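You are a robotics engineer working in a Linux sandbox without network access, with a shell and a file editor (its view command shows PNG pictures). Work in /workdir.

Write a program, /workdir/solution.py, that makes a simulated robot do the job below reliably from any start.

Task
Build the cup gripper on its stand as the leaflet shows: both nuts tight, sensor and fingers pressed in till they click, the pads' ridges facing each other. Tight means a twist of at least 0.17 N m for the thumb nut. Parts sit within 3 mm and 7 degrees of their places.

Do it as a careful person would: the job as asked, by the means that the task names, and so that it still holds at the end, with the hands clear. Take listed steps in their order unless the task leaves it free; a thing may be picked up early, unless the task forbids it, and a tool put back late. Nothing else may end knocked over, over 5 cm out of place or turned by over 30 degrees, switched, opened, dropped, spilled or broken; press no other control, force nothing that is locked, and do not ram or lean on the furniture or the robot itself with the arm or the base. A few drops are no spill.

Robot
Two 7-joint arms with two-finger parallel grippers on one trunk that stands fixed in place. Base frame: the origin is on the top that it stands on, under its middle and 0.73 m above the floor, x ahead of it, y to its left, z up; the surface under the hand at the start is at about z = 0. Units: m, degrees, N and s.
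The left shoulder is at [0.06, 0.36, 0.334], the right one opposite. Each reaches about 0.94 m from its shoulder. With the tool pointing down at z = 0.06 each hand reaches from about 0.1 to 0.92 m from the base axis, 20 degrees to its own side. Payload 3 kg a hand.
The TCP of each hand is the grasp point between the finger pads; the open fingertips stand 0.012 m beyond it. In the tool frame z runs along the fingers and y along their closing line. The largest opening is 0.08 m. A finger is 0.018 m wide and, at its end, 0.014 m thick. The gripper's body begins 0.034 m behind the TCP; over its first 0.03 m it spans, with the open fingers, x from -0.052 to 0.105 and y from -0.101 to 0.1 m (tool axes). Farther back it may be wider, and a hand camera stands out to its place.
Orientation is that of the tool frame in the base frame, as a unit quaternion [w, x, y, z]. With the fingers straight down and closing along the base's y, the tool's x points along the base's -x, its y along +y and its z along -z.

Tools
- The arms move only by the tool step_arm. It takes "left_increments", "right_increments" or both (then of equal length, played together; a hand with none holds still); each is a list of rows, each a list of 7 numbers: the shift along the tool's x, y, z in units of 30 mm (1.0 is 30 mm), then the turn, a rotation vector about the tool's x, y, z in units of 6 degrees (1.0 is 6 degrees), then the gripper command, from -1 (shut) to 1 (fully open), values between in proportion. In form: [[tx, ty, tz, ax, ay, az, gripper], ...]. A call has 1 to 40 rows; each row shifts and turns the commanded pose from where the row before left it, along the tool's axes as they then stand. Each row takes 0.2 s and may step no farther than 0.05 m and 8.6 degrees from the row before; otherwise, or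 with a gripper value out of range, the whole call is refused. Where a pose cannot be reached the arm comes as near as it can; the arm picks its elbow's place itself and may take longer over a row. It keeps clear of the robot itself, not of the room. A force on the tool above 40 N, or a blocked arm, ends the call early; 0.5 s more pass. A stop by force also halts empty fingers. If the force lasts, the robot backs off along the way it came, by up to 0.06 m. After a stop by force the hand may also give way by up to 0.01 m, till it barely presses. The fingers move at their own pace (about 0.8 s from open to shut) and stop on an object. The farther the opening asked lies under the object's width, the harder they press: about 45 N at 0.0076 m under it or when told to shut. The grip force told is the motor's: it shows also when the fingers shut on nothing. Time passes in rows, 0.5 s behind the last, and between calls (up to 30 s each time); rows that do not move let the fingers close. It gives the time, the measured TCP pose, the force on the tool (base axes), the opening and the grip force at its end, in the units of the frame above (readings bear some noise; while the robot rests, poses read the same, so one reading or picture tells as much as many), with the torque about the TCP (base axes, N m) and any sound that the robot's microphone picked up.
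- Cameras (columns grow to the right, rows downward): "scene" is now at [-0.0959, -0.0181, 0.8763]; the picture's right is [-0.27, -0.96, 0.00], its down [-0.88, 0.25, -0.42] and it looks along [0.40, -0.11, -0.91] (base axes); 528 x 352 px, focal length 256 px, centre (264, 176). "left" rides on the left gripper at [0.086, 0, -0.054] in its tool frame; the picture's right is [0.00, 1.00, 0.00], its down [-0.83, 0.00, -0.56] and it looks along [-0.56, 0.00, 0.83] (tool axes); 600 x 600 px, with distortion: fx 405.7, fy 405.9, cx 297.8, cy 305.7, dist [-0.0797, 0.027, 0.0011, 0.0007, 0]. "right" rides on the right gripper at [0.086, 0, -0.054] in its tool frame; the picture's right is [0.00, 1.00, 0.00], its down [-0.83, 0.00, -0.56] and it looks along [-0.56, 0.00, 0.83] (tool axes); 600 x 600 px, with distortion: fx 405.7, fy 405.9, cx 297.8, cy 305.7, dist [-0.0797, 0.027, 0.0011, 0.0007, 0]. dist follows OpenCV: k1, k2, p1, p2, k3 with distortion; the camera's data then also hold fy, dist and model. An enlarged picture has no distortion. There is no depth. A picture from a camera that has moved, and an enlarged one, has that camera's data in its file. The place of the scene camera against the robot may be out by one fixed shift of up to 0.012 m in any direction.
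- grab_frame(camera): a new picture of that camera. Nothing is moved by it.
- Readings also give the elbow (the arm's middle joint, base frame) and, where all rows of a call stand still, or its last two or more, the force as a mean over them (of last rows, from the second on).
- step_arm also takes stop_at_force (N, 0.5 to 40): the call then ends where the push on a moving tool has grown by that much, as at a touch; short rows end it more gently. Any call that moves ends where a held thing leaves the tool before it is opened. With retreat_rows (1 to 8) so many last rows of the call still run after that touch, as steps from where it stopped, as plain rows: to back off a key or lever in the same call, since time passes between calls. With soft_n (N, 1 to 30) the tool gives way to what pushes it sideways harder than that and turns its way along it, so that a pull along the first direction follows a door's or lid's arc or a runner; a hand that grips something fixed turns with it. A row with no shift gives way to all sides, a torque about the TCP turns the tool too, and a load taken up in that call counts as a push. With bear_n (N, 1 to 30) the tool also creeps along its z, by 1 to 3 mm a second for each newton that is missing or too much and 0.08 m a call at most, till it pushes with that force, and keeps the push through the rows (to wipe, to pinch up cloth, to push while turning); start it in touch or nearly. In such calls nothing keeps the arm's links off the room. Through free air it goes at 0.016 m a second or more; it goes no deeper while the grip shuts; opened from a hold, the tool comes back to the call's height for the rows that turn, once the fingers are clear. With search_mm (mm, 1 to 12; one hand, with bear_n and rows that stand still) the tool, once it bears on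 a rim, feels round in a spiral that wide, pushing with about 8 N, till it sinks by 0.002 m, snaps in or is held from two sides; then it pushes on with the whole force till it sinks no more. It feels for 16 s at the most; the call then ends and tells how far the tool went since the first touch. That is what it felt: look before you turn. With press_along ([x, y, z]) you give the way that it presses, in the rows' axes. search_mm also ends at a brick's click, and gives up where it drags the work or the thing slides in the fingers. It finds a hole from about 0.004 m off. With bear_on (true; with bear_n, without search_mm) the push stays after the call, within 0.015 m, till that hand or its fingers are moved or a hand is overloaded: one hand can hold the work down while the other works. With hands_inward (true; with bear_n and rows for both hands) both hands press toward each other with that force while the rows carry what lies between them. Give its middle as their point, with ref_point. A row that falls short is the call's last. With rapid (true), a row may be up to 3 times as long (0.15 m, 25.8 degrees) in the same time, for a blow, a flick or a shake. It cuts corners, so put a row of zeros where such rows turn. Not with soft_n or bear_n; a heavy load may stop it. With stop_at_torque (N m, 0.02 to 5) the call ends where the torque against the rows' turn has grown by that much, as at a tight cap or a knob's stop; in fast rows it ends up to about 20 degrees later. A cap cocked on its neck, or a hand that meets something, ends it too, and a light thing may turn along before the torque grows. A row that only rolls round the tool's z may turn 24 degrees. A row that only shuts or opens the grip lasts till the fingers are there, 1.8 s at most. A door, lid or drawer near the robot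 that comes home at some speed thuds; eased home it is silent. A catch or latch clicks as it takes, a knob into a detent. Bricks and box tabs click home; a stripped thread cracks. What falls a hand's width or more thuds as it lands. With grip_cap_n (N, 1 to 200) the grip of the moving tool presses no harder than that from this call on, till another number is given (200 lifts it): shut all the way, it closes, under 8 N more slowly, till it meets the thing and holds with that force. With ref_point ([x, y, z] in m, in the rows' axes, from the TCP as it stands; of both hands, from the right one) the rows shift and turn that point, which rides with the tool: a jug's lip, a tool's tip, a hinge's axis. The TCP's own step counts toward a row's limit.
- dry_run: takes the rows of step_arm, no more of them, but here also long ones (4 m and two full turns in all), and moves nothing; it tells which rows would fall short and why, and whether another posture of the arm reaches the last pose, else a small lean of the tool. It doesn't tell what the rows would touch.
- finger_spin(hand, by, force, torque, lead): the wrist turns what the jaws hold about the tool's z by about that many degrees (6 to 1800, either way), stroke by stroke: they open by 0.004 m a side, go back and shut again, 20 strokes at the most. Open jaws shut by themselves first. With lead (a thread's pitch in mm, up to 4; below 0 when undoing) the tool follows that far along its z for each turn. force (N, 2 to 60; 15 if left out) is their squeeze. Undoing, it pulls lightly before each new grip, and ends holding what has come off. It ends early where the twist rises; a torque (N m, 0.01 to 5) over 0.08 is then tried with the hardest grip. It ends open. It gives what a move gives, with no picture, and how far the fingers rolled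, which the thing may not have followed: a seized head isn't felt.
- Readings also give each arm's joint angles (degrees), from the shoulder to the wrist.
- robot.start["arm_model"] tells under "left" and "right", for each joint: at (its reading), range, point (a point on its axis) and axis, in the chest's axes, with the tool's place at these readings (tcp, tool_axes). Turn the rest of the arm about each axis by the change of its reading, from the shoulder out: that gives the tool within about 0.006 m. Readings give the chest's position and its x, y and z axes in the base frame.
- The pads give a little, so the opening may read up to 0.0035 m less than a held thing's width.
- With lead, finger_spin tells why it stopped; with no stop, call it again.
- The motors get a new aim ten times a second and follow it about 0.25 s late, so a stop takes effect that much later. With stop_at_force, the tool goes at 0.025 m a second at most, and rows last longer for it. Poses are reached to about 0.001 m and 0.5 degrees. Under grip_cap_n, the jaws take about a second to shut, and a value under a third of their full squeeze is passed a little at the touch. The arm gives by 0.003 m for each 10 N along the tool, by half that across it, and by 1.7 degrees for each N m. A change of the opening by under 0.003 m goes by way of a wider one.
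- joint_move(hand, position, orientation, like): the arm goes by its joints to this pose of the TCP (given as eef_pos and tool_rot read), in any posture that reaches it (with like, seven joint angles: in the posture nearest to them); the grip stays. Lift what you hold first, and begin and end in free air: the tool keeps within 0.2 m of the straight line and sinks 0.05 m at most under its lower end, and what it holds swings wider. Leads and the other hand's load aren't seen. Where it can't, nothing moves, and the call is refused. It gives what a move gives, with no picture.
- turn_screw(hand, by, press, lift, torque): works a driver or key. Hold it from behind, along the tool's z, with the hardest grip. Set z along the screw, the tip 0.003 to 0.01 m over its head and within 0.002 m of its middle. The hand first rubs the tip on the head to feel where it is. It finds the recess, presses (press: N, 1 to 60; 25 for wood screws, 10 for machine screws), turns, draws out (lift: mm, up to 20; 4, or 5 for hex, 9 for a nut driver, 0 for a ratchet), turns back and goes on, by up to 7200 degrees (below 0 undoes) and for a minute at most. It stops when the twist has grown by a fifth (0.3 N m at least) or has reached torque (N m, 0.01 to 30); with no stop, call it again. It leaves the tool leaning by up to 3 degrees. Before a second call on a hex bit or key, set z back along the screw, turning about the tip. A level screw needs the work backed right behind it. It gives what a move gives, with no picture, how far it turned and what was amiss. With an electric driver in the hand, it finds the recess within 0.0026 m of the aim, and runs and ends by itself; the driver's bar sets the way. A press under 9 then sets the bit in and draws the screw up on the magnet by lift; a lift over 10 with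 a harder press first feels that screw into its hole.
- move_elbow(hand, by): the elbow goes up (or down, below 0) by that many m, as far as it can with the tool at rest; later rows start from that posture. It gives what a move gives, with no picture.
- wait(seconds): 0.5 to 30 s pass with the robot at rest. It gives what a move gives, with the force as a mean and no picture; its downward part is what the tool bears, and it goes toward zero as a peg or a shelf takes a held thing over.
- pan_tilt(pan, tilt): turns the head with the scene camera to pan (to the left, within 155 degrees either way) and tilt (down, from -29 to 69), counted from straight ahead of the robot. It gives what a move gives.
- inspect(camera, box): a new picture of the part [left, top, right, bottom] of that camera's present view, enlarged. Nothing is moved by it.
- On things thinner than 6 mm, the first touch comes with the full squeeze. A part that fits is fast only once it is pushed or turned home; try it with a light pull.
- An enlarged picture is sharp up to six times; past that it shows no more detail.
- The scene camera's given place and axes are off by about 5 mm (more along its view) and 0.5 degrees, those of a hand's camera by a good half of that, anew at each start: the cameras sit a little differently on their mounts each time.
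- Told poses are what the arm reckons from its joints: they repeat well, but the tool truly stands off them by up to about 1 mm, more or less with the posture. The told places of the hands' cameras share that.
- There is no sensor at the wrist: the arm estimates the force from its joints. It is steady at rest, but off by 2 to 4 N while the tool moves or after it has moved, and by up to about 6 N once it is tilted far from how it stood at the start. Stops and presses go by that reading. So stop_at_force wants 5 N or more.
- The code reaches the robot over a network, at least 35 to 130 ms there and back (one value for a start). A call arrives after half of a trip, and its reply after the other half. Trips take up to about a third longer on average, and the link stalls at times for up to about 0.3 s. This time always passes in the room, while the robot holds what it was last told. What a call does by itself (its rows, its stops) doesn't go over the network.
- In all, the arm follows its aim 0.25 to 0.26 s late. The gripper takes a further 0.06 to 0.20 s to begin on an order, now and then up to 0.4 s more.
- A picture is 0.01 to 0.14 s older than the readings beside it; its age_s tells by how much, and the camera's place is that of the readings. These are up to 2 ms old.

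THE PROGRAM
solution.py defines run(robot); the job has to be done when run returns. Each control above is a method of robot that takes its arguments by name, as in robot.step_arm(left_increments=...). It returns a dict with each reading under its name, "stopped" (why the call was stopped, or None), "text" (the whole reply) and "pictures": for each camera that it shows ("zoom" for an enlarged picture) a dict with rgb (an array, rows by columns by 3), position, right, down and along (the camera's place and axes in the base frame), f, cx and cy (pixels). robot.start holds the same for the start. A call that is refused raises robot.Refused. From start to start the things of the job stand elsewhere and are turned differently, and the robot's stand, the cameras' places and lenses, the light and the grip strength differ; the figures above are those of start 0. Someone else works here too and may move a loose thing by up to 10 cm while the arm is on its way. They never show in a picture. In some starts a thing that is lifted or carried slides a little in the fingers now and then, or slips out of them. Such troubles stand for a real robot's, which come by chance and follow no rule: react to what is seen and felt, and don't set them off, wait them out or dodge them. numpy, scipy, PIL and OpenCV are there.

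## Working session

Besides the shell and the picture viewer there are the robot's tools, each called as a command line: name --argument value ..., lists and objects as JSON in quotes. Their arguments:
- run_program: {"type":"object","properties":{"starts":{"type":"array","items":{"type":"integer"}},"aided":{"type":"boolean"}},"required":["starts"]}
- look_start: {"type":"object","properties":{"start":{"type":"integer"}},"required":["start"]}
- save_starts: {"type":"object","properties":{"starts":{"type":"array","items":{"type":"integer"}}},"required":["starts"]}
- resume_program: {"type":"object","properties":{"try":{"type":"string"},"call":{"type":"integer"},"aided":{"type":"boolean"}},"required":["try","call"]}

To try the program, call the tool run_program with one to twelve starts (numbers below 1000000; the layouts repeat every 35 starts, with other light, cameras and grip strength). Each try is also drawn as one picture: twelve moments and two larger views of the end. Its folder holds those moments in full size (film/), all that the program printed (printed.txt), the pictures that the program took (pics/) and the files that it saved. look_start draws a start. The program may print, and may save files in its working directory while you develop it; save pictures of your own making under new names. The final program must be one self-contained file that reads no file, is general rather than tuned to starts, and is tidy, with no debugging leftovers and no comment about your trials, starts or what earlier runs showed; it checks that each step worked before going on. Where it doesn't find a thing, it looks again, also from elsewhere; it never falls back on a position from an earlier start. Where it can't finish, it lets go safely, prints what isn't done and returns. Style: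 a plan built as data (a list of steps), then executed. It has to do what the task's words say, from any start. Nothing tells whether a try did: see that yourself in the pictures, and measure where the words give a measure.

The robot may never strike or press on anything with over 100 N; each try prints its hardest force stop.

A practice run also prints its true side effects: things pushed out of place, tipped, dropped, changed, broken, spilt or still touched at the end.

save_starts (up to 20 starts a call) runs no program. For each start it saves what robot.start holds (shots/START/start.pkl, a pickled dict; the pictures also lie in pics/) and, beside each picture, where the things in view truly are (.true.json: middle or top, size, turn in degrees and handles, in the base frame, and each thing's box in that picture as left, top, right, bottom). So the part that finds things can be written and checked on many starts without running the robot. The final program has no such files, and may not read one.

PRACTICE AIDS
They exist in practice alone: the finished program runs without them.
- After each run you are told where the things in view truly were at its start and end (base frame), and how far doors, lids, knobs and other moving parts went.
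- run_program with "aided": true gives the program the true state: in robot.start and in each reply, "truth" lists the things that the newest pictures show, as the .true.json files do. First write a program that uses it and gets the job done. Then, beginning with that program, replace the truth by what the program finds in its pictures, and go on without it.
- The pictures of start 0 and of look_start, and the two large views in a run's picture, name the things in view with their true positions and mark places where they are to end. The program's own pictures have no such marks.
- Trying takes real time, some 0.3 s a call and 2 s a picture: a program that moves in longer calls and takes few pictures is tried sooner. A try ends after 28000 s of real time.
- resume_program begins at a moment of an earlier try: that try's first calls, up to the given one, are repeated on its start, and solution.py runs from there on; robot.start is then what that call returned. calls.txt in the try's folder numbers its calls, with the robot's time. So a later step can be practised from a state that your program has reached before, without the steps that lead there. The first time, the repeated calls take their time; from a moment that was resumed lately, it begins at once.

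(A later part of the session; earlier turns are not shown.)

```bash
cd /workdir && cat src/60* src/70*
```

```text
# ---------------------------------------------------------------- planning

STAND_OFF = 70.0
REACH = 860.0
ALL_ROUND = tuple(range(0, 360, 15))
ACROSS = (90, 270)
TILTS = ((0, 12, 24, -12), (36, 45, -22), (50, 56))
SKEWS = ((0,), (-15, 15), (-30, 30))
Tier = collections.namedtuple("Tier", "tilts skews spare", defaults=((0,), False))
TIERS = [Tier(tilts, skews, spare) for skews in SKEWS for spare in (False, True) for tilts in TILTS]
STEEPEST_CLOSING = 0.45
WOBBLE = 20
SLENDER = dict(sensor=4, finger=2)
TRAVEL_HEIGHTS = (90, 150, 220, 280, 340)
PLACES = np.array(list(itertools.product(range(200, 561, 30), range(-390, 391, 30))), float)
HUBS = np.array(list(itertools.product((300, 420), (-220, 0, 220), (260,))), float)


@dataclass(eq=False)
class Grip:
    """The part's width between the jaws, the fingertips' height on it, and the hand's yaws and place on it.

    They are told in the part's frame, or in other `axes` that are fixed in it."""
    width: float
    tips: float
    yaws: tuple = (0, 180)
    at: tuple = (0, 0)
    for_fitting: bool = True
    axes: np.ndarray = field(default_factory=level)

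    def closing(self, pose, yaw):
        """The direction in which the jaws close on a part at that pose."""
        return (pose @ self.axes @ level(yaw=yaw))[:3, 1]

    def tool(self, part, yaw, tilt):
        """The hand on the part, clear of what it lies on; None where the jaws would get no hold."""
        closing, pose = self.closing(part.pose, yaw), part.pose @ self.axes
        if abs(closing[2]) > STEEPEST_CLOSING:
            return None
        reach = PAD / 2 * (np.cos(np.radians(tilt)) + abs(np.sin(np.radians(tilt))))
        height = min(self.tips + reach, part.shape.high[2] - 2) if is_tipped(pose) else self.tips + reach
        pad = apply(pose, (*self.at, height))
        tool = backed(hand_pose(*pad, np.degrees(np.arctan2(-closing[0], closing[1])), tilt), FINGERTIP - PAD / 2)
        rise = max(2 - lowest(whole_hand(FULL_OPENING), tool), part.bottom + 1.7 - pad[2] + reach, 0)
        bite = [pad + (0, 0, rise - reach + depth) + way * self.width * closing
                for depth in (5, 10) for way in (-0.45, 0.45)]
        return lifted(tool, rise) if part.shape.distance(apply(inv(part.pose), bite)).min() < 1 else None


GRIPS = dict(
    disc=[Grip(58, 2.5, ALL_ROUND)],
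    ring=[Grip(58, 2.5, ALL_ROUND)],
    motor=[Grip(58, 20, ALL_ROUND), Grip(58, 8, ALL_ROUND, for_fitting=False)],
    rail=[Grip(52, 4)] + [Grip(52, 4, at=(x, 0), for_fitting=False) for x in (-25, 25, -50, 50)],
    pinion=[Grip(16, 5, ALL_ROUND)],
    slide=[Grip(38, 12.5), Grip(38, 5, for_fitting=False), Grip(24, 11, ACROSS, for_fitting=False)],
    stop=[Grip(20, 12.5, at=(x, 0)) for x in (-2.5, 2.5)]
    + [Grip(20, 5, for_fitting=False), Grip(12, 5, ACROSS, for_fitting=False)],
    cover=[Grip(52, 2), Grip(64, 2, ACROSS, for_fitting=False)],
    nut=[Grip(22, 5, ALL_ROUND)],
    sensor=[Grip(14, 14, ALL_ROUND), Grip(14, 21, ALL_ROUND)],
    finger=[Grip(22, 36), Grip(8, 36, ACROSS)],
    pad=[Grip(31, 12), Grip(24, 12, ACROSS, (3, 0), for_fitting=False)],
)


@dataclass(eq=False)
class Load(Thing):
    """A part in the jaws, posed in the tool's frame. `bias` is what a fit of it is off by when it has not slid."""
    grip: Grip = None
    tipped: bool = False
    bias: np.ndarray = field(default_factory=level)


@dataclass(eq=False)
class Grasp:
    """One way to take a part: with which arm, where the tool goes, and how far the jaws are open on the way.

    Jaws that come at a skew turn the part as they shut."""
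    arm: Arm
    part: Thing
    grip: Grip
    yaw: float
    skew: float
    tilt: float
    tool: np.ndarray
    cost: float
    opening: float = FULL_OPENING

    def load(self, tool):
        """The part in the tool's frame, once the jaws have shut on it there and set it square."""
        pose = inv(tool) @ self.part.pose
        pivot = apply(pose @ self.grip.axes, (*self.grip.at, self.grip.tips))
        pose = frame(pivot * (1, 0, 1)) @ aligning(self.grip.closing(pose, self.yaw), (0, 1, 0)) @ frame(-pivot) @ pose
        return Load(self.part.kind, pose, grip=self.grip, tipped=is_tipped(self.part.pose))

    def works(self, obstacles):
        """Whether the arm gets there and away again. Settles the opening, and adds what is awkward to the cost."""
        width = (self.grip.width + PAD * abs(np.sin(np.radians(self.skew)))) / np.cos(np.radians(self.skew))
        if width + 4 > FULL_OPENING or obstacles.hand_room(self.tool, min(width + 5, FULL_OPENING)) <= 0:
            return False
        for slack in (14, 8, 5):
            self.opening = min(width + slack, FULL_OPENING)
            room = min(obstacles.hand_room(backed(self.tool, way), self.opening) for way in (0, 20, 45, STAND_OFF))
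            if room > 1.5:
                break
        if room <= 0 or whole_hand(round(self.opening)).holds(apply(inv(self.tool), self.part.cloud)).any():
            return False
        path, load = way_out(self.tool, self.part), self.load(self.tool)
        self.cost += strain(self.arm, obstacles, self.tool, path[-1]) + 2 * (14 - slack) + 40 / (1 + room)
        return self.cost < np.inf and all(obstacles.hand_room(pose, self.grip.width, load) > -1 for pose in path[1:])


def spare_grips(part):
    """Grips for moving a part however it lies: across each of its axes that is about level, at places all along it."""
    closings, up = list(part.pose[:3, :3].T), (0, 0, 1)
    if isinstance(part.shape.solids[0], Cylinder):
        closings[:2] = [unit(np.cross(closings[2], up))] if abs(closings[2][2]) < 0.99 else []
    for closing in (closing for closing in closings if abs(closing[2]) < STEEPEST_CLOSING):
        along = unit(np.cross(closing, up))
        axes = frame(part.middle, np.c_[along, closing, np.cross(along, closing)])
        cloud = apply(inv(axes), part.cloud)
        first, last = cloud[:, 0].min(), cloud[:, 0].max()
        for x in np.linspace(first + 3, last - 3, 2 + int((last - first) / 14)):
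            strip = cloud[abs(cloud[:, 0] - x) < PAD / 2]
            tips = max(strip[:, 2].max() - 12, strip[:, 2].min())
            across = strip[strip[:, 2] > tips + 1, 1]
            if len(across):
                yield Grip(np.ptp(across), tips, at=(x, (across.min() + across.max()) / 2), for_fitting=False,
                           axes=inv(part.pose) @ axes)


def grasps(arms, part, tier):
    """The grasps that suit the part as it lies, whatever stands round it."""
    grips = spare_grips(part) if tier.spare else GRIPS[part.kind]
    for grip, tilt, skew in itertools.product(grips, tier.tilts, tier.skews):
        for yaw in grip.yaws if skew == 0 or grip.yaws is not ALL_ROUND else ():
            tool = grip.tool(part, yaw + skew, tilt)
            incline = np.degrees(np.arcsin(min(abs(grip.closing(part.pose, yaw)[2]), 1)))
            cost = abs(tilt) + abs(skew) + 3 * incline + norm(grip.at) / 3
            yield from (Grasp(arm, part, grip, yaw, skew, tilt, tool, cost) for arm in arms
                        if tool is not None and norm(tool[:2, 3] - arm.chain.base) < REACH)


def strain(arm, obstacles, *poses):
    """How awkward a run of tool poses is for the arm with its elbow up; infinite where it is out of reach."""
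    if any(near(pose, other, 15, 10) for pose in poses for other in arm.shunned):
        return np.inf
    joints, worst = None, 0.0
    for pose in poses:
        joints = arm.chain.solve(pose, joints)
        if joints is None or abs(joints[2]) > 25:
            return np.inf
        points = arm.chain.forward(joints)[1]
        room = obstacles.forearm_room(points)
        if room < 0:
            return np.inf
        spare = np.minimum(joints - arm.chain.range[:, 0], arm.chain.range[:, 1] - joints)
        crowding = max(260 - norm(points[5, :2] - arm.chain.base * (1, -1)), 90 - room, 0)
        cramp = np.sum(np.maximum(20 - spare, 0)) + max(50 - joints[3], 0) + abs(joints[2]) / 2
        worst = max(worst, cramp + crowding / 2)
    return worst


def way_out(tool, part):
    """The poses by which a part is lifted off the table, out of the holder, or clear of what is on the stand."""
    socketed = part.bottom > PLATE + 1.5 and not is_tipped(part.pose)
    rise = max(34, ROD_TIP + 6 - part.bottom) if part.bottom > PEDESTAL - 3 else 34 if socketed else 6
    return [lifted(backed(tool, distance), rise) for distance in (0, 12, 30, STAND_OFF)]


@dataclass(eq=False)
class Fitting:
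    """How a held part goes on the stand: its seat in the stand's frame, and how far above it the jaws let go."""
    seat: np.ndarray
    drop: float
    cost: float


def best_fitting(arm, load, step, table, obstacles):
    """The easiest way to bring a part, as it is held, to one of the step's open seats; or None."""
    yaws, found = np.array(step.turns), []
    if load.grip.yaws is ALL_ROUND and LOOKS[load.kind].period < 90:
        yaws = yaws - yaw_of(inv(load.pose) @ level(yaw=90)) + 90
    for seat, turn in itertools.product(table.open_seats(step) if load.grip.for_fitting else (), yaws):
        tool = table.stand @ seat @ level(yaw=turn) @ inv(load.pose)
        lean = np.degrees(np.arccos(np.clip(-tool[2, 2], -1, 1)))
        for drop in np.arange(0, step.drop + 0.1, 1.0) if lean <= step.lean else ():
            if all(obstacles.hand_room(backed(lifted(tool, drop), way), load.grip.width + slack) > 0.4
                   for way, slack in ((0, -1), (0, RELEASE), (15, RELEASE), (45, RELEASE))):
                rolled = [tool @ level(yaw=roll) for roll in step.rolls]
                cost = strain(arm, obstacles, lifted(tool, step.entry + 40), tool, *rolled)
                found.append(Fitting(seat @ level(yaw=turn), drop, cost + lean + 2 * drop))
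                break
    return min((fitting for fitting in found if fitting.cost < np.inf), key=lambda fitting: fitting.cost, default=None)


def resting_tilts(load):
    """The hand's tilts at which its load would lie firmly on the table: the most upright way first."""
    tilts = np.arange(-180, 180, 0.5)
    ups = np.c_[np.sin(np.radians(tilts)), 0 * tilts, -np.cos(np.radians(tilts))] @ load.pose[:3, :3]
    heights = (ups @ (load.shape.cloud.mean(axis=0) - load.shape.corners).T).max(axis=1)
    erectness = abs(ups[:, 2]) if load.kind in SAME_EITHER_WAY_UP else ups[:, 2]
    order = np.lexsort((abs(tilts), -np.round(3 * erectness)))
    return tilts[order][(heights <= minimum_filter1d(heights, 13, mode="wrap"))[order] & (abs(tilts[order]) < 110)]


def setting(load):
    """How to set the load on the table as nearly upright as can be: the tool's pose, and the part once it is at rest.

    Where the hand cannot lean far enough, the part is left to rock over the last degrees (fewer, if it is slender)."""
    for tilt in resting_tilts(load):
        rest, ways = hand_pose(0, 0, 0, 0, tilt) @ load.pose, []
        up = rest[:3, :3] @ (rest[2, :3] * (abs(rest[2, :3]) > 0.045))
        rest = right_way_up(load.kind, aligning(up, (0, 0, 1)) @ rest)
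        wobble = WOBBLE if is_tipped(rest) else SLENDER.get(load.kind, WOBBLE)
        for spare in np.linspace(0, wobble, 6):
            tool = hand_pose(0, 0, 0, 0, tilt - spare * np.sign(tilt))
            height = -lowest(load.shape, tool @ load.pose)
            fall = max(2 - lowest(whole_hand(FULL_OPENING), tool) - height, 0)
            if fall < 1 + wobble / 3:
                ways.append((spare + 3 * fall, lifted(tool, height + fall)))
        if ways:
            tool = min(ways, key=lambda way: way[0])[1]
            shifts = [frame(apply(pose, load.shape.middle) * (-1, -1, 0)) for pose in (tool @ load.pose, rest)]
            return shifts[0] @ tool, Thing(load.kind, lifted(shifts[1] @ rest, -lowest(load.shape, rest)), 0.6)
    return None


def sweep(chain, first, last, start, goal):
    """Tool poses from start to goal along the path that the joints take from their first angles to their last."""
    shares = np.linspace(0, 1, 2 + int(abs(last - first).max() / 2.5))
    poses = [chain.forward(first + share * (last - first))[0] for share in shares]
    before, after = offset(poses[0], start), offset(poses[-1], goal)
    poses = [pose @ twist(before + share * (after - before)) for pose, share in zip(poses, shares)]
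    return [lifted(pose, start[2, 3] + share * (goal[2, 3] - start[2, 3]) - pose[2, 3])
            for pose, share in zip(poses, shares)]


def risings(pose):
    """The pose itself and poses above it: back along the fingers, and straight up too if the hand leans far."""
    rises = [height - pose[2, 3] for height in TRAVEL_HEIGHTS if height > pose[2, 3] + 10]
    return ([pose] + [backed(pose, rise / max(-pose[2, 2], 0.5)) for rise in rises]
            + [lifted(pose, rise) for rise in rises if pose[2, 2] > -0.8])


def forearm_passes(chain, joints, path, obstacles):
    """Whether the forearm keeps well clear along the path, or at least as clear as it is at the path's ends."""
    rooms = []
    for pose in path[:-1:3] + path[-1:]:
        solved = chain.solve(pose, joints)
        joints = joints if solved is None else solved
        rooms.append(obstacles.forearm_room(chain.forward(joints)[1]))
    return min(rooms) > min(rooms[0], rooms[-1], 50) - 10


def leg(chain, start, joints, goal, obstacles, room):
    """Closely spaced poses that lead the tool to the goal, as low as `room` allows; or None."""
    ups = [(up, first) for up in risings(start) for first in [chain.solve(up, joints)] if first is not None]
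    overs = [(over, last) for over in risings(goal) for last in [chain.solve(over)] if last is not None]
    tight = [(end, min(room(end), 2) - 1) for end in (start, goal)]

    def clear(pose):
        wanted = [least + norm(pose[:3, 3] - end[:3, 3]) / 20 if gap(pose, end) > 5 else least for end, least in tight]
        return room(pose) >= min(PLENTY - 2, *wanted)

    ways = sorted(itertools.product(ups, overs), key=lambda ends: sum(pose[2, 3] for pose, _ in ends))
    for (up, first), (over, last) in ways:
        path = line(start, up, 20) + sweep(chain, first, last, up, over) + line(over, goal, 20)
        if all(map(clear, path[len(path) // 2::3] + path)) and forearm_passes(chain, joints, path, obstacles):
            return path
    return None


def routes(arm, goal, obstacles, opening):
    """Ways for the hand to the goal: the direct one, then those on which it turns at a place with more room."""
    def room(pose):
        return obstacles.hand_room(pose, opening, arm.load)

    hubs = sorted(HUBS, key=lambda hub: norm(hub - arm.aim[:3, 3]) + norm(hub - goal[:3, 3]))
    for stations in [[goal]] + [[frame(hub, arm.aim[:3, :3]), frame(hub, goal[:3, :3]), goal] for hub in hubs]:
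        path, joints = [arm.aim], arm.joints
        for station in stations:
            poses = (joints is not None and (station is goal or room(station) > 5)
                     and leg(arm.chain, path[-1], joints, station, obstacles, room))
            if not poses:
                break
            path, joints = path + poses, arm.chain.solve(station)
        else:
            yield path[1:]
# ----------------------------------------------------- getting about, looking

WHOLE = (0, 0, 600, 600)
QUARTERS = [(x, y, x + 340, y + 340) for y in (0, 200) for x in (0, 260)]
HALVES = [(0, 90, 350, 440), (250, 90, 600, 440)]
LOOKOUTS = [((310, 110, 400, 0, 34), QUARTERS), ((400, 120, 380, 0, 12), HALVES),
            ((430, 420, 380, 0, 12), HALVES), ((350, 430, 400, 0, 34), QUARTERS)]
MORE_LOOKOUTS = [((300, 100, 300, -90, 20), QUARTERS), ((480, 180, 320, -70, 20), QUARTERS),
                 ((520, 380, 320, 0, 20), QUARTERS), ((360, 440, 300, 60, 20), QUARTERS)]
CALIBRATION = [(-170, 0, 20), (-85, 15, -20), (0, 30, -50), (0, 0, -10), (85, 0, 10)]


class Surveyor:
    """Moves the hands about, one at a time, and keeps the knowledge of the table up to date.

    `blanks` holds the lines of sight along which a kind of part was sought in vain."""

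    def __init__(self, robot, steps):
        self.robot, self.table = robot, Table(steps)
        self.arms, self.active = [Arm(robot, name) for name in ("left", "right")], None
        self.blanks = collections.defaultdict(list)

    def travel(self, arm, goal, opening=None, onward=None):
        """Takes the hand to the goal, if it can also go straight on from there to the `onward` pose."""
        if self.active not in (None, arm):
            self.park()
        onward = goal if onward is None else onward
        ways = itertools.islice(routes(arm, goal, self.table.obstacles(arm), max(arm.width, opening or 0)), 4)
        path = next((way for way in ways if arm.can_follow(way + line(goal, onward))), None)
        if path is None:
            arm.shunned.append(onward)
            raise NoWay(f"the {arm.name} hand has no way there")
        self.active, arm.opening = arm, opening or arm.opening
        if not arm.follow(path):
            raise Setback(f"the {arm.name} hand was stopped on its way")
        arm.straighten()

    def park(self):
        if self.active:
            self.travel(self.active, self.active.parking)
            self.active = None

    def look_round(self, arm, corners=WHOLE):
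        view, screens = arm.picture(corners), self.table.screens(arm)
        self.table.take_in(view, screens)
        show("round", view, self.table.loose + [self.table.leaflet], arm.screens())  # dev
        view.cache.clear()
        return view

    def sweep(self, arm, lookouts):
        """Looks over the arm's side of the table. Gives the pictures, each with what hid things in it."""
        views = []
        for (x, y, z, yaw, tilt), tiles in lookouts:
            with contextlib.suppress(Setback):
                self.travel(arm, hand_pose(x, y * arm.side, z, yaw * arm.side, tilt), FULL_OPENING)
                views += [(self.look_round(arm, tile), arm.screens()) for tile in tiles]
        return views

    def circle_round(self, point):
        """Brings a hand's camera to one side of the point after another, and yields its arm each time."""
        arms = sorted(self.arms, key=lambda arm: norm(point[:2] - arm.chain.base) - 150 * (arm is self.active))
        for tilt, arm, turn in itertools.product((0, 25), arms, (-30, -150, 85, 30, -90)):
            pose, obstacles = arm.vantage(point, turn, tilt, 290), self.table.obstacles(arm)
            if obstacles.hand_room(pose, FULL_OPENING) > 5 and strain(arm, obstacles, pose) < 60:
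                with contextlib.suppress(NoWay):
                    self.travel(arm, pose, FULL_OPENING)
                    yield arm

    def examine(self, kind, sight):
        """Looks at a line of sight from three sides. Gives the part there or None, and what else may be the part."""
        table, views, leads = self.table, [], []
        for arm in itertools.islice(self.circle_round(0.8 * sight[0] + 0.2 * sight[1]), 3):
            views.append((arm.look(sight, SHAPES[kind].radius + 15), table.known(arm)))
            leads += suspects(arm.picture(WHOLE), kind, table.known(arm), table.bounds)
        if len(views) < 2:
            return None, leads
        part = locate(views, kind, sight, table.berths(kind))
        trace("  located", listing([part]), part.pose[2], len(views), sight.ravel(), len(leads))  # dev
        for view, screens in views: show("locate", view, [part], screens)  # dev
        if part.score < LIKELY or not table.can_rest(part):
            return None, leads
        centred = norm(np.linspace(*sight, 30) - part.middle, axis=1).min() < 30
        if part.score < (SURE if centred else 0.6):
            return None, leads + [(3, plumb_line(part))]
        return Thing(kind, part.pose, EXAMINED), leads

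    def follow_up(self, kind, leads):
        """Examines one lead after another, the best-attested first. Gives the part, or None."""
        def promise(sight):
            return (sum(worth for worth, other in leads if cross(sight, other))
                    * 0.3 ** sum(cross(sight, blank) for blank in self.blanks[kind]))

        for _ in range(5):
            if not leads:
                break
            sight = max((sight for _, sight in leads), key=promise)
            part, more = self.examine(kind, sight)
            if part:
                return part
            self.blanks[kind].append(sight)
            leads = [lead for lead in leads + more if not cross(lead[1], sight)]
        return None

    def track_down(self, stray):
        """Looks for a part at and round the place where it was last. Gives it as it lies now, or None."""
        self.blanks[stray.kind].clear()
        return self.follow_up(stray.kind, [(1, plumb_line(stray))])

    def search_table(self, kinds, lookouts):
        """Looks over the table again for parts that are missing, also for any that do not lie flat on it."""
        table, leads = self.table, collections.defaultdict(list)

        def missing():
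            return [kind for kind in kinds if not table.all_found(kind)]

        for arm in sorted(self.arms, key=lambda arm: arm is not self.active):
            for view, screens in self.sweep(arm, lookouts) if missing() else ():
                for kind in missing():
                    leads[kind] += suspects(view, kind, screens + table.known(arm), table.bounds)
        for kind in missing():
            part = self.follow_up(kind, leads[kind])
            table.merge([part] if part else [], table.loose)

    def overlook(self):
        """Finds the leaflet, the stand and the notebook roughly, with the head's camera."""
        table = self.table
        screens = [(TRUNK["left"], np.eye(4))] + [link for arm in self.arms for link in arm.chain.links(arm.joints)]
        for pan in (0, -20, 20):
            self.robot.pan_tilt(pan=pan, tilt=65)
            self.robot.wait(seconds=0.5)
            picture = self.robot.grab_frame(camera="scene")["pictures"]["scene"]
            whole = View(picture, camera_frame(picture))
            table.leaflet, stands = detect_leaflet(whole, screens), []
            for middle in np.array([(350, 0, 0), (560, 400, 0), (560, -400, 0)]):
                half = 250 * whole.scale(middle) * whole.size / whole.size[0]
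                pixel = np.clip(whole.project(middle), half, whole.size - half)
                corners = [int(round(corner)) for corner in (*(pixel - half), *(pixel + half))]
                picture = self.robot.inspect(camera="scene", box=corners)["pictures"]["zoom"]
                view = View(picture, camera_frame(picture))
                stands += detect(view, "stand", screens + [table.leaflet.solid], table.bounds)
                table.take_in(view, screens + [table.leaflet.solid], {"notebook"})
            stands = [stand for stand in stands if stand.score > 0.3]
            if stands and table.leaflet.score > 0.35:
                table.stand = upright(max(stands, key=lambda stand: stand.score).pose)
                return
        raise Setback("the stand and the leaflet are not to be seen")

    def sight_stand(self, arm, reach):
        """The stand's pose as the hand's camera shows it, and the weights of its six freedoms."""
        shape, screens = SHAPES["stand"], arm.screens()
        view = arm.look(apply(self.table.stand, shape.corners), reach)
        poses = [self.table.stand @ level(yaw=yaw) for yaw in np.arange(-4, 4.1, 1.0)]
        guesses = [fit([(view, screens)], shape, pose, (9, 9, 6, 1, 1, 3), (4, 3, 2, 1.5, 1, 0.7, 0.5, 0.35, 0.35))
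                   for _, pose in search(view, shape, poses, FLAT, reach, 1.5, screens, 3)]
        pose = max(guesses, key=lambda guess: edge_score(view, shape, guess, screens), default=None)
        if pose is None or edge_score(view, shape, pose, screens) < 0.35:
            raise Setback("the stand does not show in the hand's camera")
        show("stand", view, [Thing("stand", pose)], screens)  # dev
        rows = 0.3 * edge_equations(view, shape, pose, screens, 0.35)[0]
        doubt = inv(rows.T @ rows) + np.diag([0.25, 0.25, 0.25, 0.07, 0.07, 0.07]) ** 2
        return pose, np.linalg.cholesky(inv(doubt)).T

    def calibrate(self, arm):
        """Finds where the camera sits on the hand, from pictures of the stand taken from all round."""
        table, sightings = self.table, []
        for turn, tilt, back in CALIBRATION:
            spot = level(*table.stand[:2, 3], 0, arm.chain.bearing(table.stand) + turn)
            with contextlib.suppress(Setback):
                self.travel(arm, spot @ hand_pose(-back, 0, 190, 0, tilt), FULL_OPENING)
                pose, weights = self.sight_stand(arm, 16 if sightings else 36)
                camera, table.stand = arm.pose @ arm.mount, upright(pose)
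                sightings.append((camera, inv(camera) @ pose, weights))
        if len(sightings) < 3:
            raise Setback(f"the {arm.name} camera could not be calibrated")

        def misses(values):
            stand, change = table.stand @ twist(values[6:]), twist(values[:6])
            found = [weights @ offset(stand, camera @ change @ seen) for camera, seen, weights in sightings]
            return np.concatenate(found + [values / (4, 4, 4, 0.4, 0.4, 0.4, 20, 20, 0.6, 0.05, 0.05, 9)])

        values = least_squares(misses, np.zeros(12), loss="soft_l1", f_scale=2).x
        trace("cal", arm.name, len(sightings), values, round(np.sum(misses(values) ** 2), 1))  # dev
        arm.mount, table.stand = arm.mount @ twist(values[:6]), upright(table.stand @ twist(values[6:]))
        arm.stand = table.stand

    def survey(self):
        """Clears the head's view, calibrates both hand cameras, and finds what is on the table."""
        table = self.table
        for arm in self.arms:
            arm.move(lifted(arm.aim, max(0, arm.parking[2, 3] - arm.aim[2, 3])))
        for arm in self.arms * 2:
            if gap(arm.pose, arm.parking) > 20:
                arm.jump(arm.parking)
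        if any(gap(arm.pose, arm.parking) > 20 for arm in self.arms):
            raise Setback("the arms could not be moved aside")
        self.overlook()
        views, from_head = [], table.stand
        for arm in self.arms:
            self.calibrate(arm)
            if not views:
                shift = frame(table.stand[:3, 3] - from_head[:3, 3])
                table.leaflet, table.loose = table.leaflet.seen_from(shift), [t.seen_from(shift) for t in table.loose]
            views += self.sweep(arm, LOOKOUTS)
        before = table.leaflet.pose  # dev
        table.leaflet.pose = fit(views, *table.leaflet.solid, (10, 1, 10, 0, 2, 0), (12, 8, 5, 3, 2, 2))
        trace("leaflet", table.leaflet.pose[:2, 3], offset(before, table.leaflet.pose))  # dev
        trace("found", listing(table.loose))  # dev
        unseen = [kind for kind in table.steps if len(table.of_kind(kind)) < table.expected[kind]]
        self.search_table(unseen, MORE_LOOKOUTS)
        trace("missing", [kind for kind in table.steps if not table.all_found(kind)])  # dev
```

```bash
cd /workdir && cat src/72* src/80*
```

```text
# ----------------------------------------------- taking parts, putting them down

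ATTEMPTS = 16
LONGEST_SLIP = 32.0


def gripped(view, screens, part, square, reach):
    """The part's pose once the jaws have shut. They set it `square`, but one that lay aslant may stay partly so."""
    shape, turnable, flat = part.shape, bool(period_of(part.kind, part.pose)), is_flat(part.pose)
    starts = [turned(square, shape, yaw) for yaw in (-3, -1.5, 0, 1.5, 3) if turnable or not yaw]
    starts += [square @ twist(share * offset(square, part.pose)) for share in (0.25, 0.5, 0.75, 1) if not flat]
    guesses = [pose for _, pose in search(view, shape, starts, FLAT, reach, 0.5, screens, 1 if flat else len(starts))]
    return max((fit([(view, screens)], shape, guess, leeway(square, 2, 0.1, 3 * turnable)) for guess in guesses),
               key=lambda pose: edge_score(view, shape, pose, screens), default=square)


def small_slip(view, screens, tool, load):
    """How the load has moved in the tool's frame, if it has moved but little; and how well the picture shows that."""
    shape = Group([(load.shape, load.pose @ load.bias)])
    pose = fit([(view, screens)], shape, tool, (1, 0.4, 1, 0.7, 2, 0.7), (1, 0.7, 0.5, 0.35, 0.35))
    return inv(tool) @ pose, edge_score(view, shape, pose, screens)


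def large_slip(view, screens, tool, load):
    """The same for a load that has sunk in the jaws, or turned about their closing line. Straight down is likeliest."""
    shape, poses = Group([(load.shape, load.pose @ load.bias)]), []
    for fall in np.linspace(0, LONGEST_SLIP - 6, 4):
        pitched = [lifted(tool, -fall) @ twist((0, 0, 0, 0, pitch, 0)) for pitch in np.arange(-30, 30.1, 2.5)]
        poses += [fit([(view, screens)], shape, guess, (3, 0.4, 3, 0.7, 5, 0.7))
                  for _, guess in search(view, shape, pitched, tool[:3, :3:2].T, 7.5, 0.75, screens)]

    def score(pose):
        return edge_score(view, shape, pose, screens) - 0.025 * gap(tool, pose) - 0.004 * abs(offset(tool, pose)[4])

    def evidence(pose):
        return len(view.outline(shape, pose, screens)[0]) ** 0.5 * (score(pose) - 0.3)

    best = max(poses, key=evidence, default=tool)
    return inv(tool) @ best, score(best)


class Handler(Surveyor):
    """Chooses grasps, takes parts, watches them in the jaws, and puts them down. `intent` is the grasp on its way."""

    def __init__(self, robot, steps):
        super().__init__(robot, steps)
        self.intent, self.shut_in = None, []

    # ---- choosing

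    def stage(self, load):
        """Where the load has to go next."""
        step = self.table.steps[load.kind]
        return step.via if load.tipped and step.via else step

    def is_intended(self, grasp):
        return self.intent is not None and grasp.arm is self.intent.arm and near(grasp.tool, self.intent.tool, 12, 10)

    def best_grasp(self, parts, sequel, tiers, but=(), more=()):
        """The cheapest grasp in the first tier that has one; or None.

        `sequel` tells what it costs to go on from a load. Things in `but` count as gone, those in `more` as there."""
        obstacles = functools.lru_cache(lambda arm, part: self.table.obstacles(arm, [part, *but], more))
        for tier in tiers:
            options, rated = [grasp for part in parts for grasp in grasps(self.arms, part, tier)], {}
            for grasp in options:
                turn = norm(offset(grasp.arm.aim, grasp.tool)[3:])
                grasp.cost += turn / 30 + 20 * (grasp.arm is not self.active) + 50 * (not self.is_intended(grasp))
            for grasp in sorted(options, key=lambda grasp: grasp.cost):
                if len(rated) == 8 or any(cost < grasp.cost + 5 for cost in rated.values()):
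                    break
                around = obstacles(grasp.arm, grasp.part)
                cost = sequel(grasp, around)
                if cost < np.inf and grasp.works(around):
                    rated[grasp] = grasp.cost + cost
            if rated:
                return min(rated, key=rated.get)
        return None

    def useful_grasp(self, parts, tiers=TIERS[:len(TILTS)]):
        """A grasp with which a part can go straight to the stand, or else be turned the right way up; or None."""
        def fitting_cost(grasp, obstacles):
            load = grasp.load(grasp.tool)
            fitting = best_fitting(grasp.arm, load, self.stage(load), self.table, obstacles)
            return fitting.cost if fitting else np.inf

        def righting_cost(grasp, _):
            way = setting(grasp.load(grasp.tool))
            return 0 if way and posture(way[1].pose) > posture(grasp.part.pose) else np.inf

        return (self.best_grasp(parts, fitting_cost, tiers)
                or self.best_grasp([part for part in parts if posture(part.pose) < 1], righting_cost, tiers))

    def any_grasp(self, parts, tiers=TIERS, but=(), more=()):
        """A grasp with which one of the parts can be moved; or None."""
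        def setting_cost(grasp, _):
            return 0 if setting(grasp.load(grasp.tool)) else np.inf

        return self.best_grasp(parts, setting_cost, tiers, but, more)

    def clearing_grasp(self, part):
        """A grasp of a neighbour that is in the part's way; or None."""
        neighbours = {thing for thing in self.table.loose
                      if thing is not part and thing.kind in GRIPS and gap(thing.pose, part.pose) < 200}
        wanted, self.shut_in = self.any_grasp([part], but=neighbours), [part]

        def hinders(thing):
            return not wanted.works(self.table.obstacles(wanted.arm, {part} | neighbours - {thing}))

        return wanted and self.any_grasp(list(filter(hinders, neighbours)))

    # ---- picking

    def pick(self, choose):
        """Takes a part with the grasp that `choose` gives, which is asked again after each look. Gives the arm."""
        table, self.intent = self.table, None
        for _ in range(ATTEMPTS):
            grasp = choose()
            if grasp is None:
                break
            arm, part = grasp.arm, grasp.part
            if self.is_intended(grasp):
                self.take(grasp)
                return arm
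            trace("grasp", arm.name, listing([part]), describe(grasp.tool), grasp.skew, grasp.opening, round(grasp.cost))  # dev
            with contextlib.suppress(NoWay):
                self.intent, count = None, min(len(table.of_kind(part.kind)), table.expected[part.kind])
                self.travel(arm, backed(grasp.tool, STAND_OFF), grasp.opening, grasp.tool)
                self.look_round(arm)
                if len(table.of_kind(part.kind)) < count:
                    raise Setback(f"the {part.kind} is no longer where it was", part)
                self.intent = grasp
        for arm in self.arms:
            arm.shunned.clear()
        raise NoWay("no way to take the part was found")

    def take(self, grasp):
        """Comes down on the part from where the hand waits, shuts the jaws on it, and lifts it."""
        arm, part = grasp.arm, grasp.part
        self.table.loose.remove(part)
        others = [thing.solid for thing in self.table.loose if thing.score > 0.35 and gap(thing.pose, part.pose) < 150]
        self.close_in(grasp, others)
        arm.set_opening(0)
        view, screens = arm.look(part.corners, 8), self.table.screens(arm) + others
        load = grasp.load(arm.pose)
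        pose = arm.pose @ load.pose  # dev
        held = gripped(view, screens, part, arm.pose @ load.pose, 2 + abs(grasp.skew) / 4)
        show("held", view, [Thing(part.kind, held)], screens)  # dev
        arm.load, load.pose, load.score = load, inv(arm.pose) @ held, edge_score(view, part.shape, held, screens)
        load.bias = inv(load.pose) @ small_slip(view, screens, arm.pose, load)[0] @ load.pose
        trace("  took", "shut", offset(pose, held), "w", round(arm.width, 1), "bias", offset(np.eye(4), load.bias), round(load.score, 2))  # dev
        path = way_out(arm.aim, part)
        if not (arm.still_holds() and arm.move(path[0], stride=5, stop_at_force=25) and arm.move(path[-1], stride=20)):
            arm.shunned.append(grasp.tool)
            raise Setback(f"the {part.kind} did not come up")
        self.check_load(arm)

    def close_in(self, grasp, others):
        """Brings the open jaws round the part, and makes its pose exact from a picture above it and one at it."""
        arm, part = grasp.arm, grasp.part
        turnable = bool(period_of(part.kind, part.pose))
        spread = leeway(part.pose, 4, 1, 6 * turnable)
        first = arm.look(part.corners, 12), self.table.screens(arm) + others
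        seen = pin_down(first[0], part.kind, part.pose, first[1], 4, (-4, -2, 0, 2, 4) if turnable else (0,))
        show("first", first[0], [seen], first[1])  # dev
        doubtful = seen.score < (LIKELY if part.score == EXAMINED else 0.5)
        if doubtful and edge_score(first[0], *seen.solid, first[1]) < 0.72:
            raise Setback(f"the {part.kind} is not as it seemed", part)
        part.pose, arm.opening = fit([first], part.shape, seen.pose, spread), grasp.opening
        if is_reversed(first[0], part, first[1]):
            self.table.loose.append(Thing(part.kind, turned_over(part.kind, part.pose), EXAMINED))
            raise Setback(f"the {part.kind} lies the other way round")
        tool = grasp.grip.tool(part, grasp.yaw + grasp.skew, grasp.tilt)
        arrived = (tool is not None and arm.move(backed(tool, 50)) and arm.move(backed(tool, 6), stop_at_force=12)
                   and arm.move(tool, stride=2, stop_at_force=10))
        if not arrived:
            arm.shunned.append(grasp.tool)
            raise Setback(f"the fingers did not get round the {part.kind}", part)
        second = arm.look(part.corners), self.table.screens(arm) + others
        before = part.pose  # dev
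        part.pose = fit([first, second], part.shape, part.pose, spread)
        show("second", second[0], [part], second[1])  # dev
        trace("  close", round(seen.score, 2), offset(before, part.pose), round(edge_score(second[0], *part.solid, second[1]), 2))  # dev
        if edge_score(second[0], *part.solid, second[1]) < 0.25:
            raise Setback(f"the {part.kind} is not between the fingers", part)

    @staticmethod
    def check_grip(arm):
        if not arm.still_holds():
            raise Setback(f"the {arm.load.kind} slipped out")

    def check_load(self, arm, view=None):
        """Looks whether the part is still in the jaws, and where it has slid to."""
        self.check_grip(arm)
        load, corners = arm.load, arm.load.seen_from(arm.pose).corners
        screens = arm.screens()[:1] + [thing.solid for thing in self.table.assembly]
        view = view or arm.look(np.vstack([corners, corners - (0, 0, LONGEST_SLIP)]))
        slip, score = small_slip(view, screens, arm.pose, load)
        trace("  load", offset(np.eye(4), slip), round(score, 2))  # dev
        if score < 0.9 * load.score:
            far, far_score = large_slip(view, screens, arm.pose, load)
            trace("  load far" if far_score > score + 0.1 else "  # far", offset(np.eye(4), far), round(far_score, 2))  # dev
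            if far_score > score + 0.1:
                slip, score = far, far_score
        if score > 0.5 * load.score and not near(level(), slip, 0.5, 1):
            load.pose = slip @ load.pose
        show("load", view, [load.seen_from(arm.pose)], screens[:1])  # dev

    # ---- putting down

    def free_places(self, arm, tool, part):
        """Frames on the table, the best first, in which the arm can set down its load with the tool at that pose.

        They lie well apart, and leave room round the stand and round a part that is `shut_in`."""
        obstacles = self.table.obstacles(arm)
        taken = [(pose, 200) for pose in [self.table.stand] + [t.pose for t in self.table.loose if t in self.shut_in]]
        space = cKDTree(obstacles.points[:, :2]).query(PLACES)[0] - part.shape.radius
        outlying = np.maximum(abs(PLACES[:, 1]) - 240, 0) + np.maximum(300 - PLACES[:, 0], 0)
        costs = norm(PLACES - arm.aim[:2, 3], axis=1) - 5 * np.minimum(space, 70) + 1.5 * outlying
        for i in np.argsort(costs):
            spot = level(*PLACES[i])
            if space[i] < 15 - part.shape.radius / 3 or any(gap(spot, pose) < apart for pose, apart in taken):
                continue
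            for yaw in sorted(range(-150, 181, 30), key=abs):
                place = spot @ level(yaw=yaw_of(arm.aim @ POINTING_DOWN) + yaw)
                path = [place @ tool] + way_out(place @ tool, part)
                if (strain(arm, obstacles, path[0], path[-1]) < 30
                        and obstacles.room(part.seen_from(place).solid) >= PLENTY
                        and all(obstacles.hand_room(pose, arm.load.grip.width + 14) > 5 for pose in path)):
                    taken.append((place, 100))
                    yield place

    def handy_place(self, arm, tool, part):
        """A free place from which the part can go on toward the stand; failing that, any free place."""
        self.intent = None
        some, all_places = itertools.tee(itertools.islice(self.free_places(arm, tool, part), 60))
        tiers = TIERS[:len(TILTS)] if is_tipped(part.pose) else [Tier((0,))]
        return next(itertools.chain((place for place in some if self.useful_grasp([part.seen_from(place)], tiers)),
                                    all_places), None)

    def put_down(self, arm):
        """Leaves the load at a free place on the table, as nearly upright as can be."""
        load = arm.load
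        self.check_load(arm)
        for _ in range(4):
            way = setting(load)
            place = self.handy_place(arm, *way) if way else None
            if place is None:
                break
            tool, part, held = place @ way[0], way[1].seen_from(place), load.pose
            trace("  put", listing([part]), part.pose[2], describe(tool))  # dev
            with contextlib.suppress(NoWay):
                self.travel(arm, way_out(tool, part)[-1], onward=tool)
                self.look_round(arm)
                self.check_load(arm)
                if near(held, load.pose, 1.5, 3) and self.set_down(arm, tool, part):
                    self.table.loose.append(part)
                    return
        raise Setback(f"no place was found for the {load.kind}")

    def set_down(self, arm, tool, part):
        """Lowers the load till it touches the table, and lets go. Tells whether it did."""
        path, obstacles = way_out(tool, part), self.table.obstacles(arm)
        if obstacles.hand_room(path[0], arm.load.grip.width + 10, arm.load) < 1:
            return False
        if arm.move(*path[:0:-1], stride=20) and arm.move(path[0], stop_at_force=12):
            arm.move(lifted(tool, -1), stride=1, stop_at_force=6)
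        self.check_grip(arm)
        if abs(arm.pose[2, 3] - tool[2, 3]) > 12:
            arm.shunned.append(tool)
            arm.move(*path[1:], stride=20)
            return False
        self.let_go(arm, 10)
        return True

    @staticmethod
    def let_go(arm, slack=RELEASE):
        arm.set_opening(max(arm.load.grip.width, arm.width) + slack)
        arm.load = None
        arm.back_off()
# -------------------------------------------------------------------- plan

@dataclass(frozen=True)
class Step:
    """One picture of the leaflet.

    seats:  where its parts go, in the stand's frame (x along the rods)
    onto:   the part that guides them in
    entry:  how far above its seat a part meets that guide
    drop:   how far it may slide down by itself, where the hand cannot follow
    snap:   the last bit of the way, which takes `fasten`
    turns:  the turns in the seat that make no difference
    lean:   how far from upright the hand may be
    aside:  how far to the side the part is held to look past it
    rolls:  the turns of the hand that must be within reach
    via:    where a part that lies on its side is stood up first"""
    name: str
    kind: str
    seats: list
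    onto: str
    entry: float
    drop: float = 2
    snap: float = 0
    fasten: object = None
    turns: tuple = (0, 180)
    lean: float = 26
    aside: float = 55
    rolls: tuple = ()
    via: object = None

    def carry_out(self, builder):
        builder.add_parts(self)


@dataclass(frozen=True)
class Chore:
    """Work between the pictures of the leaflet."""
    name: str
    carry_out: object


def pair(x, z):
    return [level(-x, 0, z), level(x, 0, z, 180)]


LOOSELY = Step("standing the sensor up in its hole", "sensor", [level(z=102.3)], "cover", entry=6.7, drop=6, lean=50)
PLAN = [
    Chore("looking over the table", Builder.survey),
    Chore("making room round the stand", Builder.make_room),
    Step("adapter disc", "disc", [level(z=28)], "stand", entry=87, drop=50, lean=14),
    Step("light ring", "ring", [level(z=40)], "stand", entry=75, drop=38, lean=14),
    Step("motor block", "motor", [level(z=50)], "stand", entry=65, drop=12),
    Chore("making room under the rail", Builder.make_room),
    Step("rail housing", "rail", [level(z=80)], "stand", entry=35, aside=85),
    Step("pinion", "pinion", [level(z=88)], "motor", entry=10, drop=8, lean=14),
    Step("toothed slides", "slide", pair(50, 88), "rail", entry=11, turns=(0,)),
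    Step("end stops", "stop", pair(72.5, 88), "rail", entry=11),
    Step("cover plate", "cover", [level(z=99)], "stand", entry=16, aside=75),
    Step("thumb nuts", "nut", pair(ROD, 109), "stand", entry=6, snap=3.6, lean=3,
         fasten=Builder.screw_down, rolls=(-STROKE, STROKE)),
    Chore("checking the nuts", Builder.retighten),
    Step("cup sensor", "sensor", [level(z=100.5)], "cover", entry=8.5, snap=2, lean=40,
         fasten=Builder.click_home, via=LOOSELY),
    Step("fingers", "finger", pair(50, 95.7), "slide", entry=15, snap=2, lean=47, fasten=Builder.click_home),
    Step("cup pads", "pad", pair(50, 137.5), "finger", entry=30, snap=3, turns=(0,), fasten=Builder.press_home),
    Chore("setting the slides", Builder.set_slides),
]


def run(robot):
    builder = Builder(robot, [step for step in PLAN if isinstance(step, Step)])
    builder = resumed(robot) or builder  # dev
    for done, step in enumerate(PLAN):
        if done < DEV["step"]: continue  # dev
        DEV["step"] = done  # dev
        try:
            step.carry_out(builder)
        except (*TROUBLES, robot.Refused) as trouble:
            fail_fast(trouble)  # dev
            print(f"Stopped at {step.name}: {trouble}. Not done: {', '.join(rest.name for rest in PLAN[done:])}.")
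            break
    else:
        print("The cup gripper is built.")
    builder.withdraw()
```

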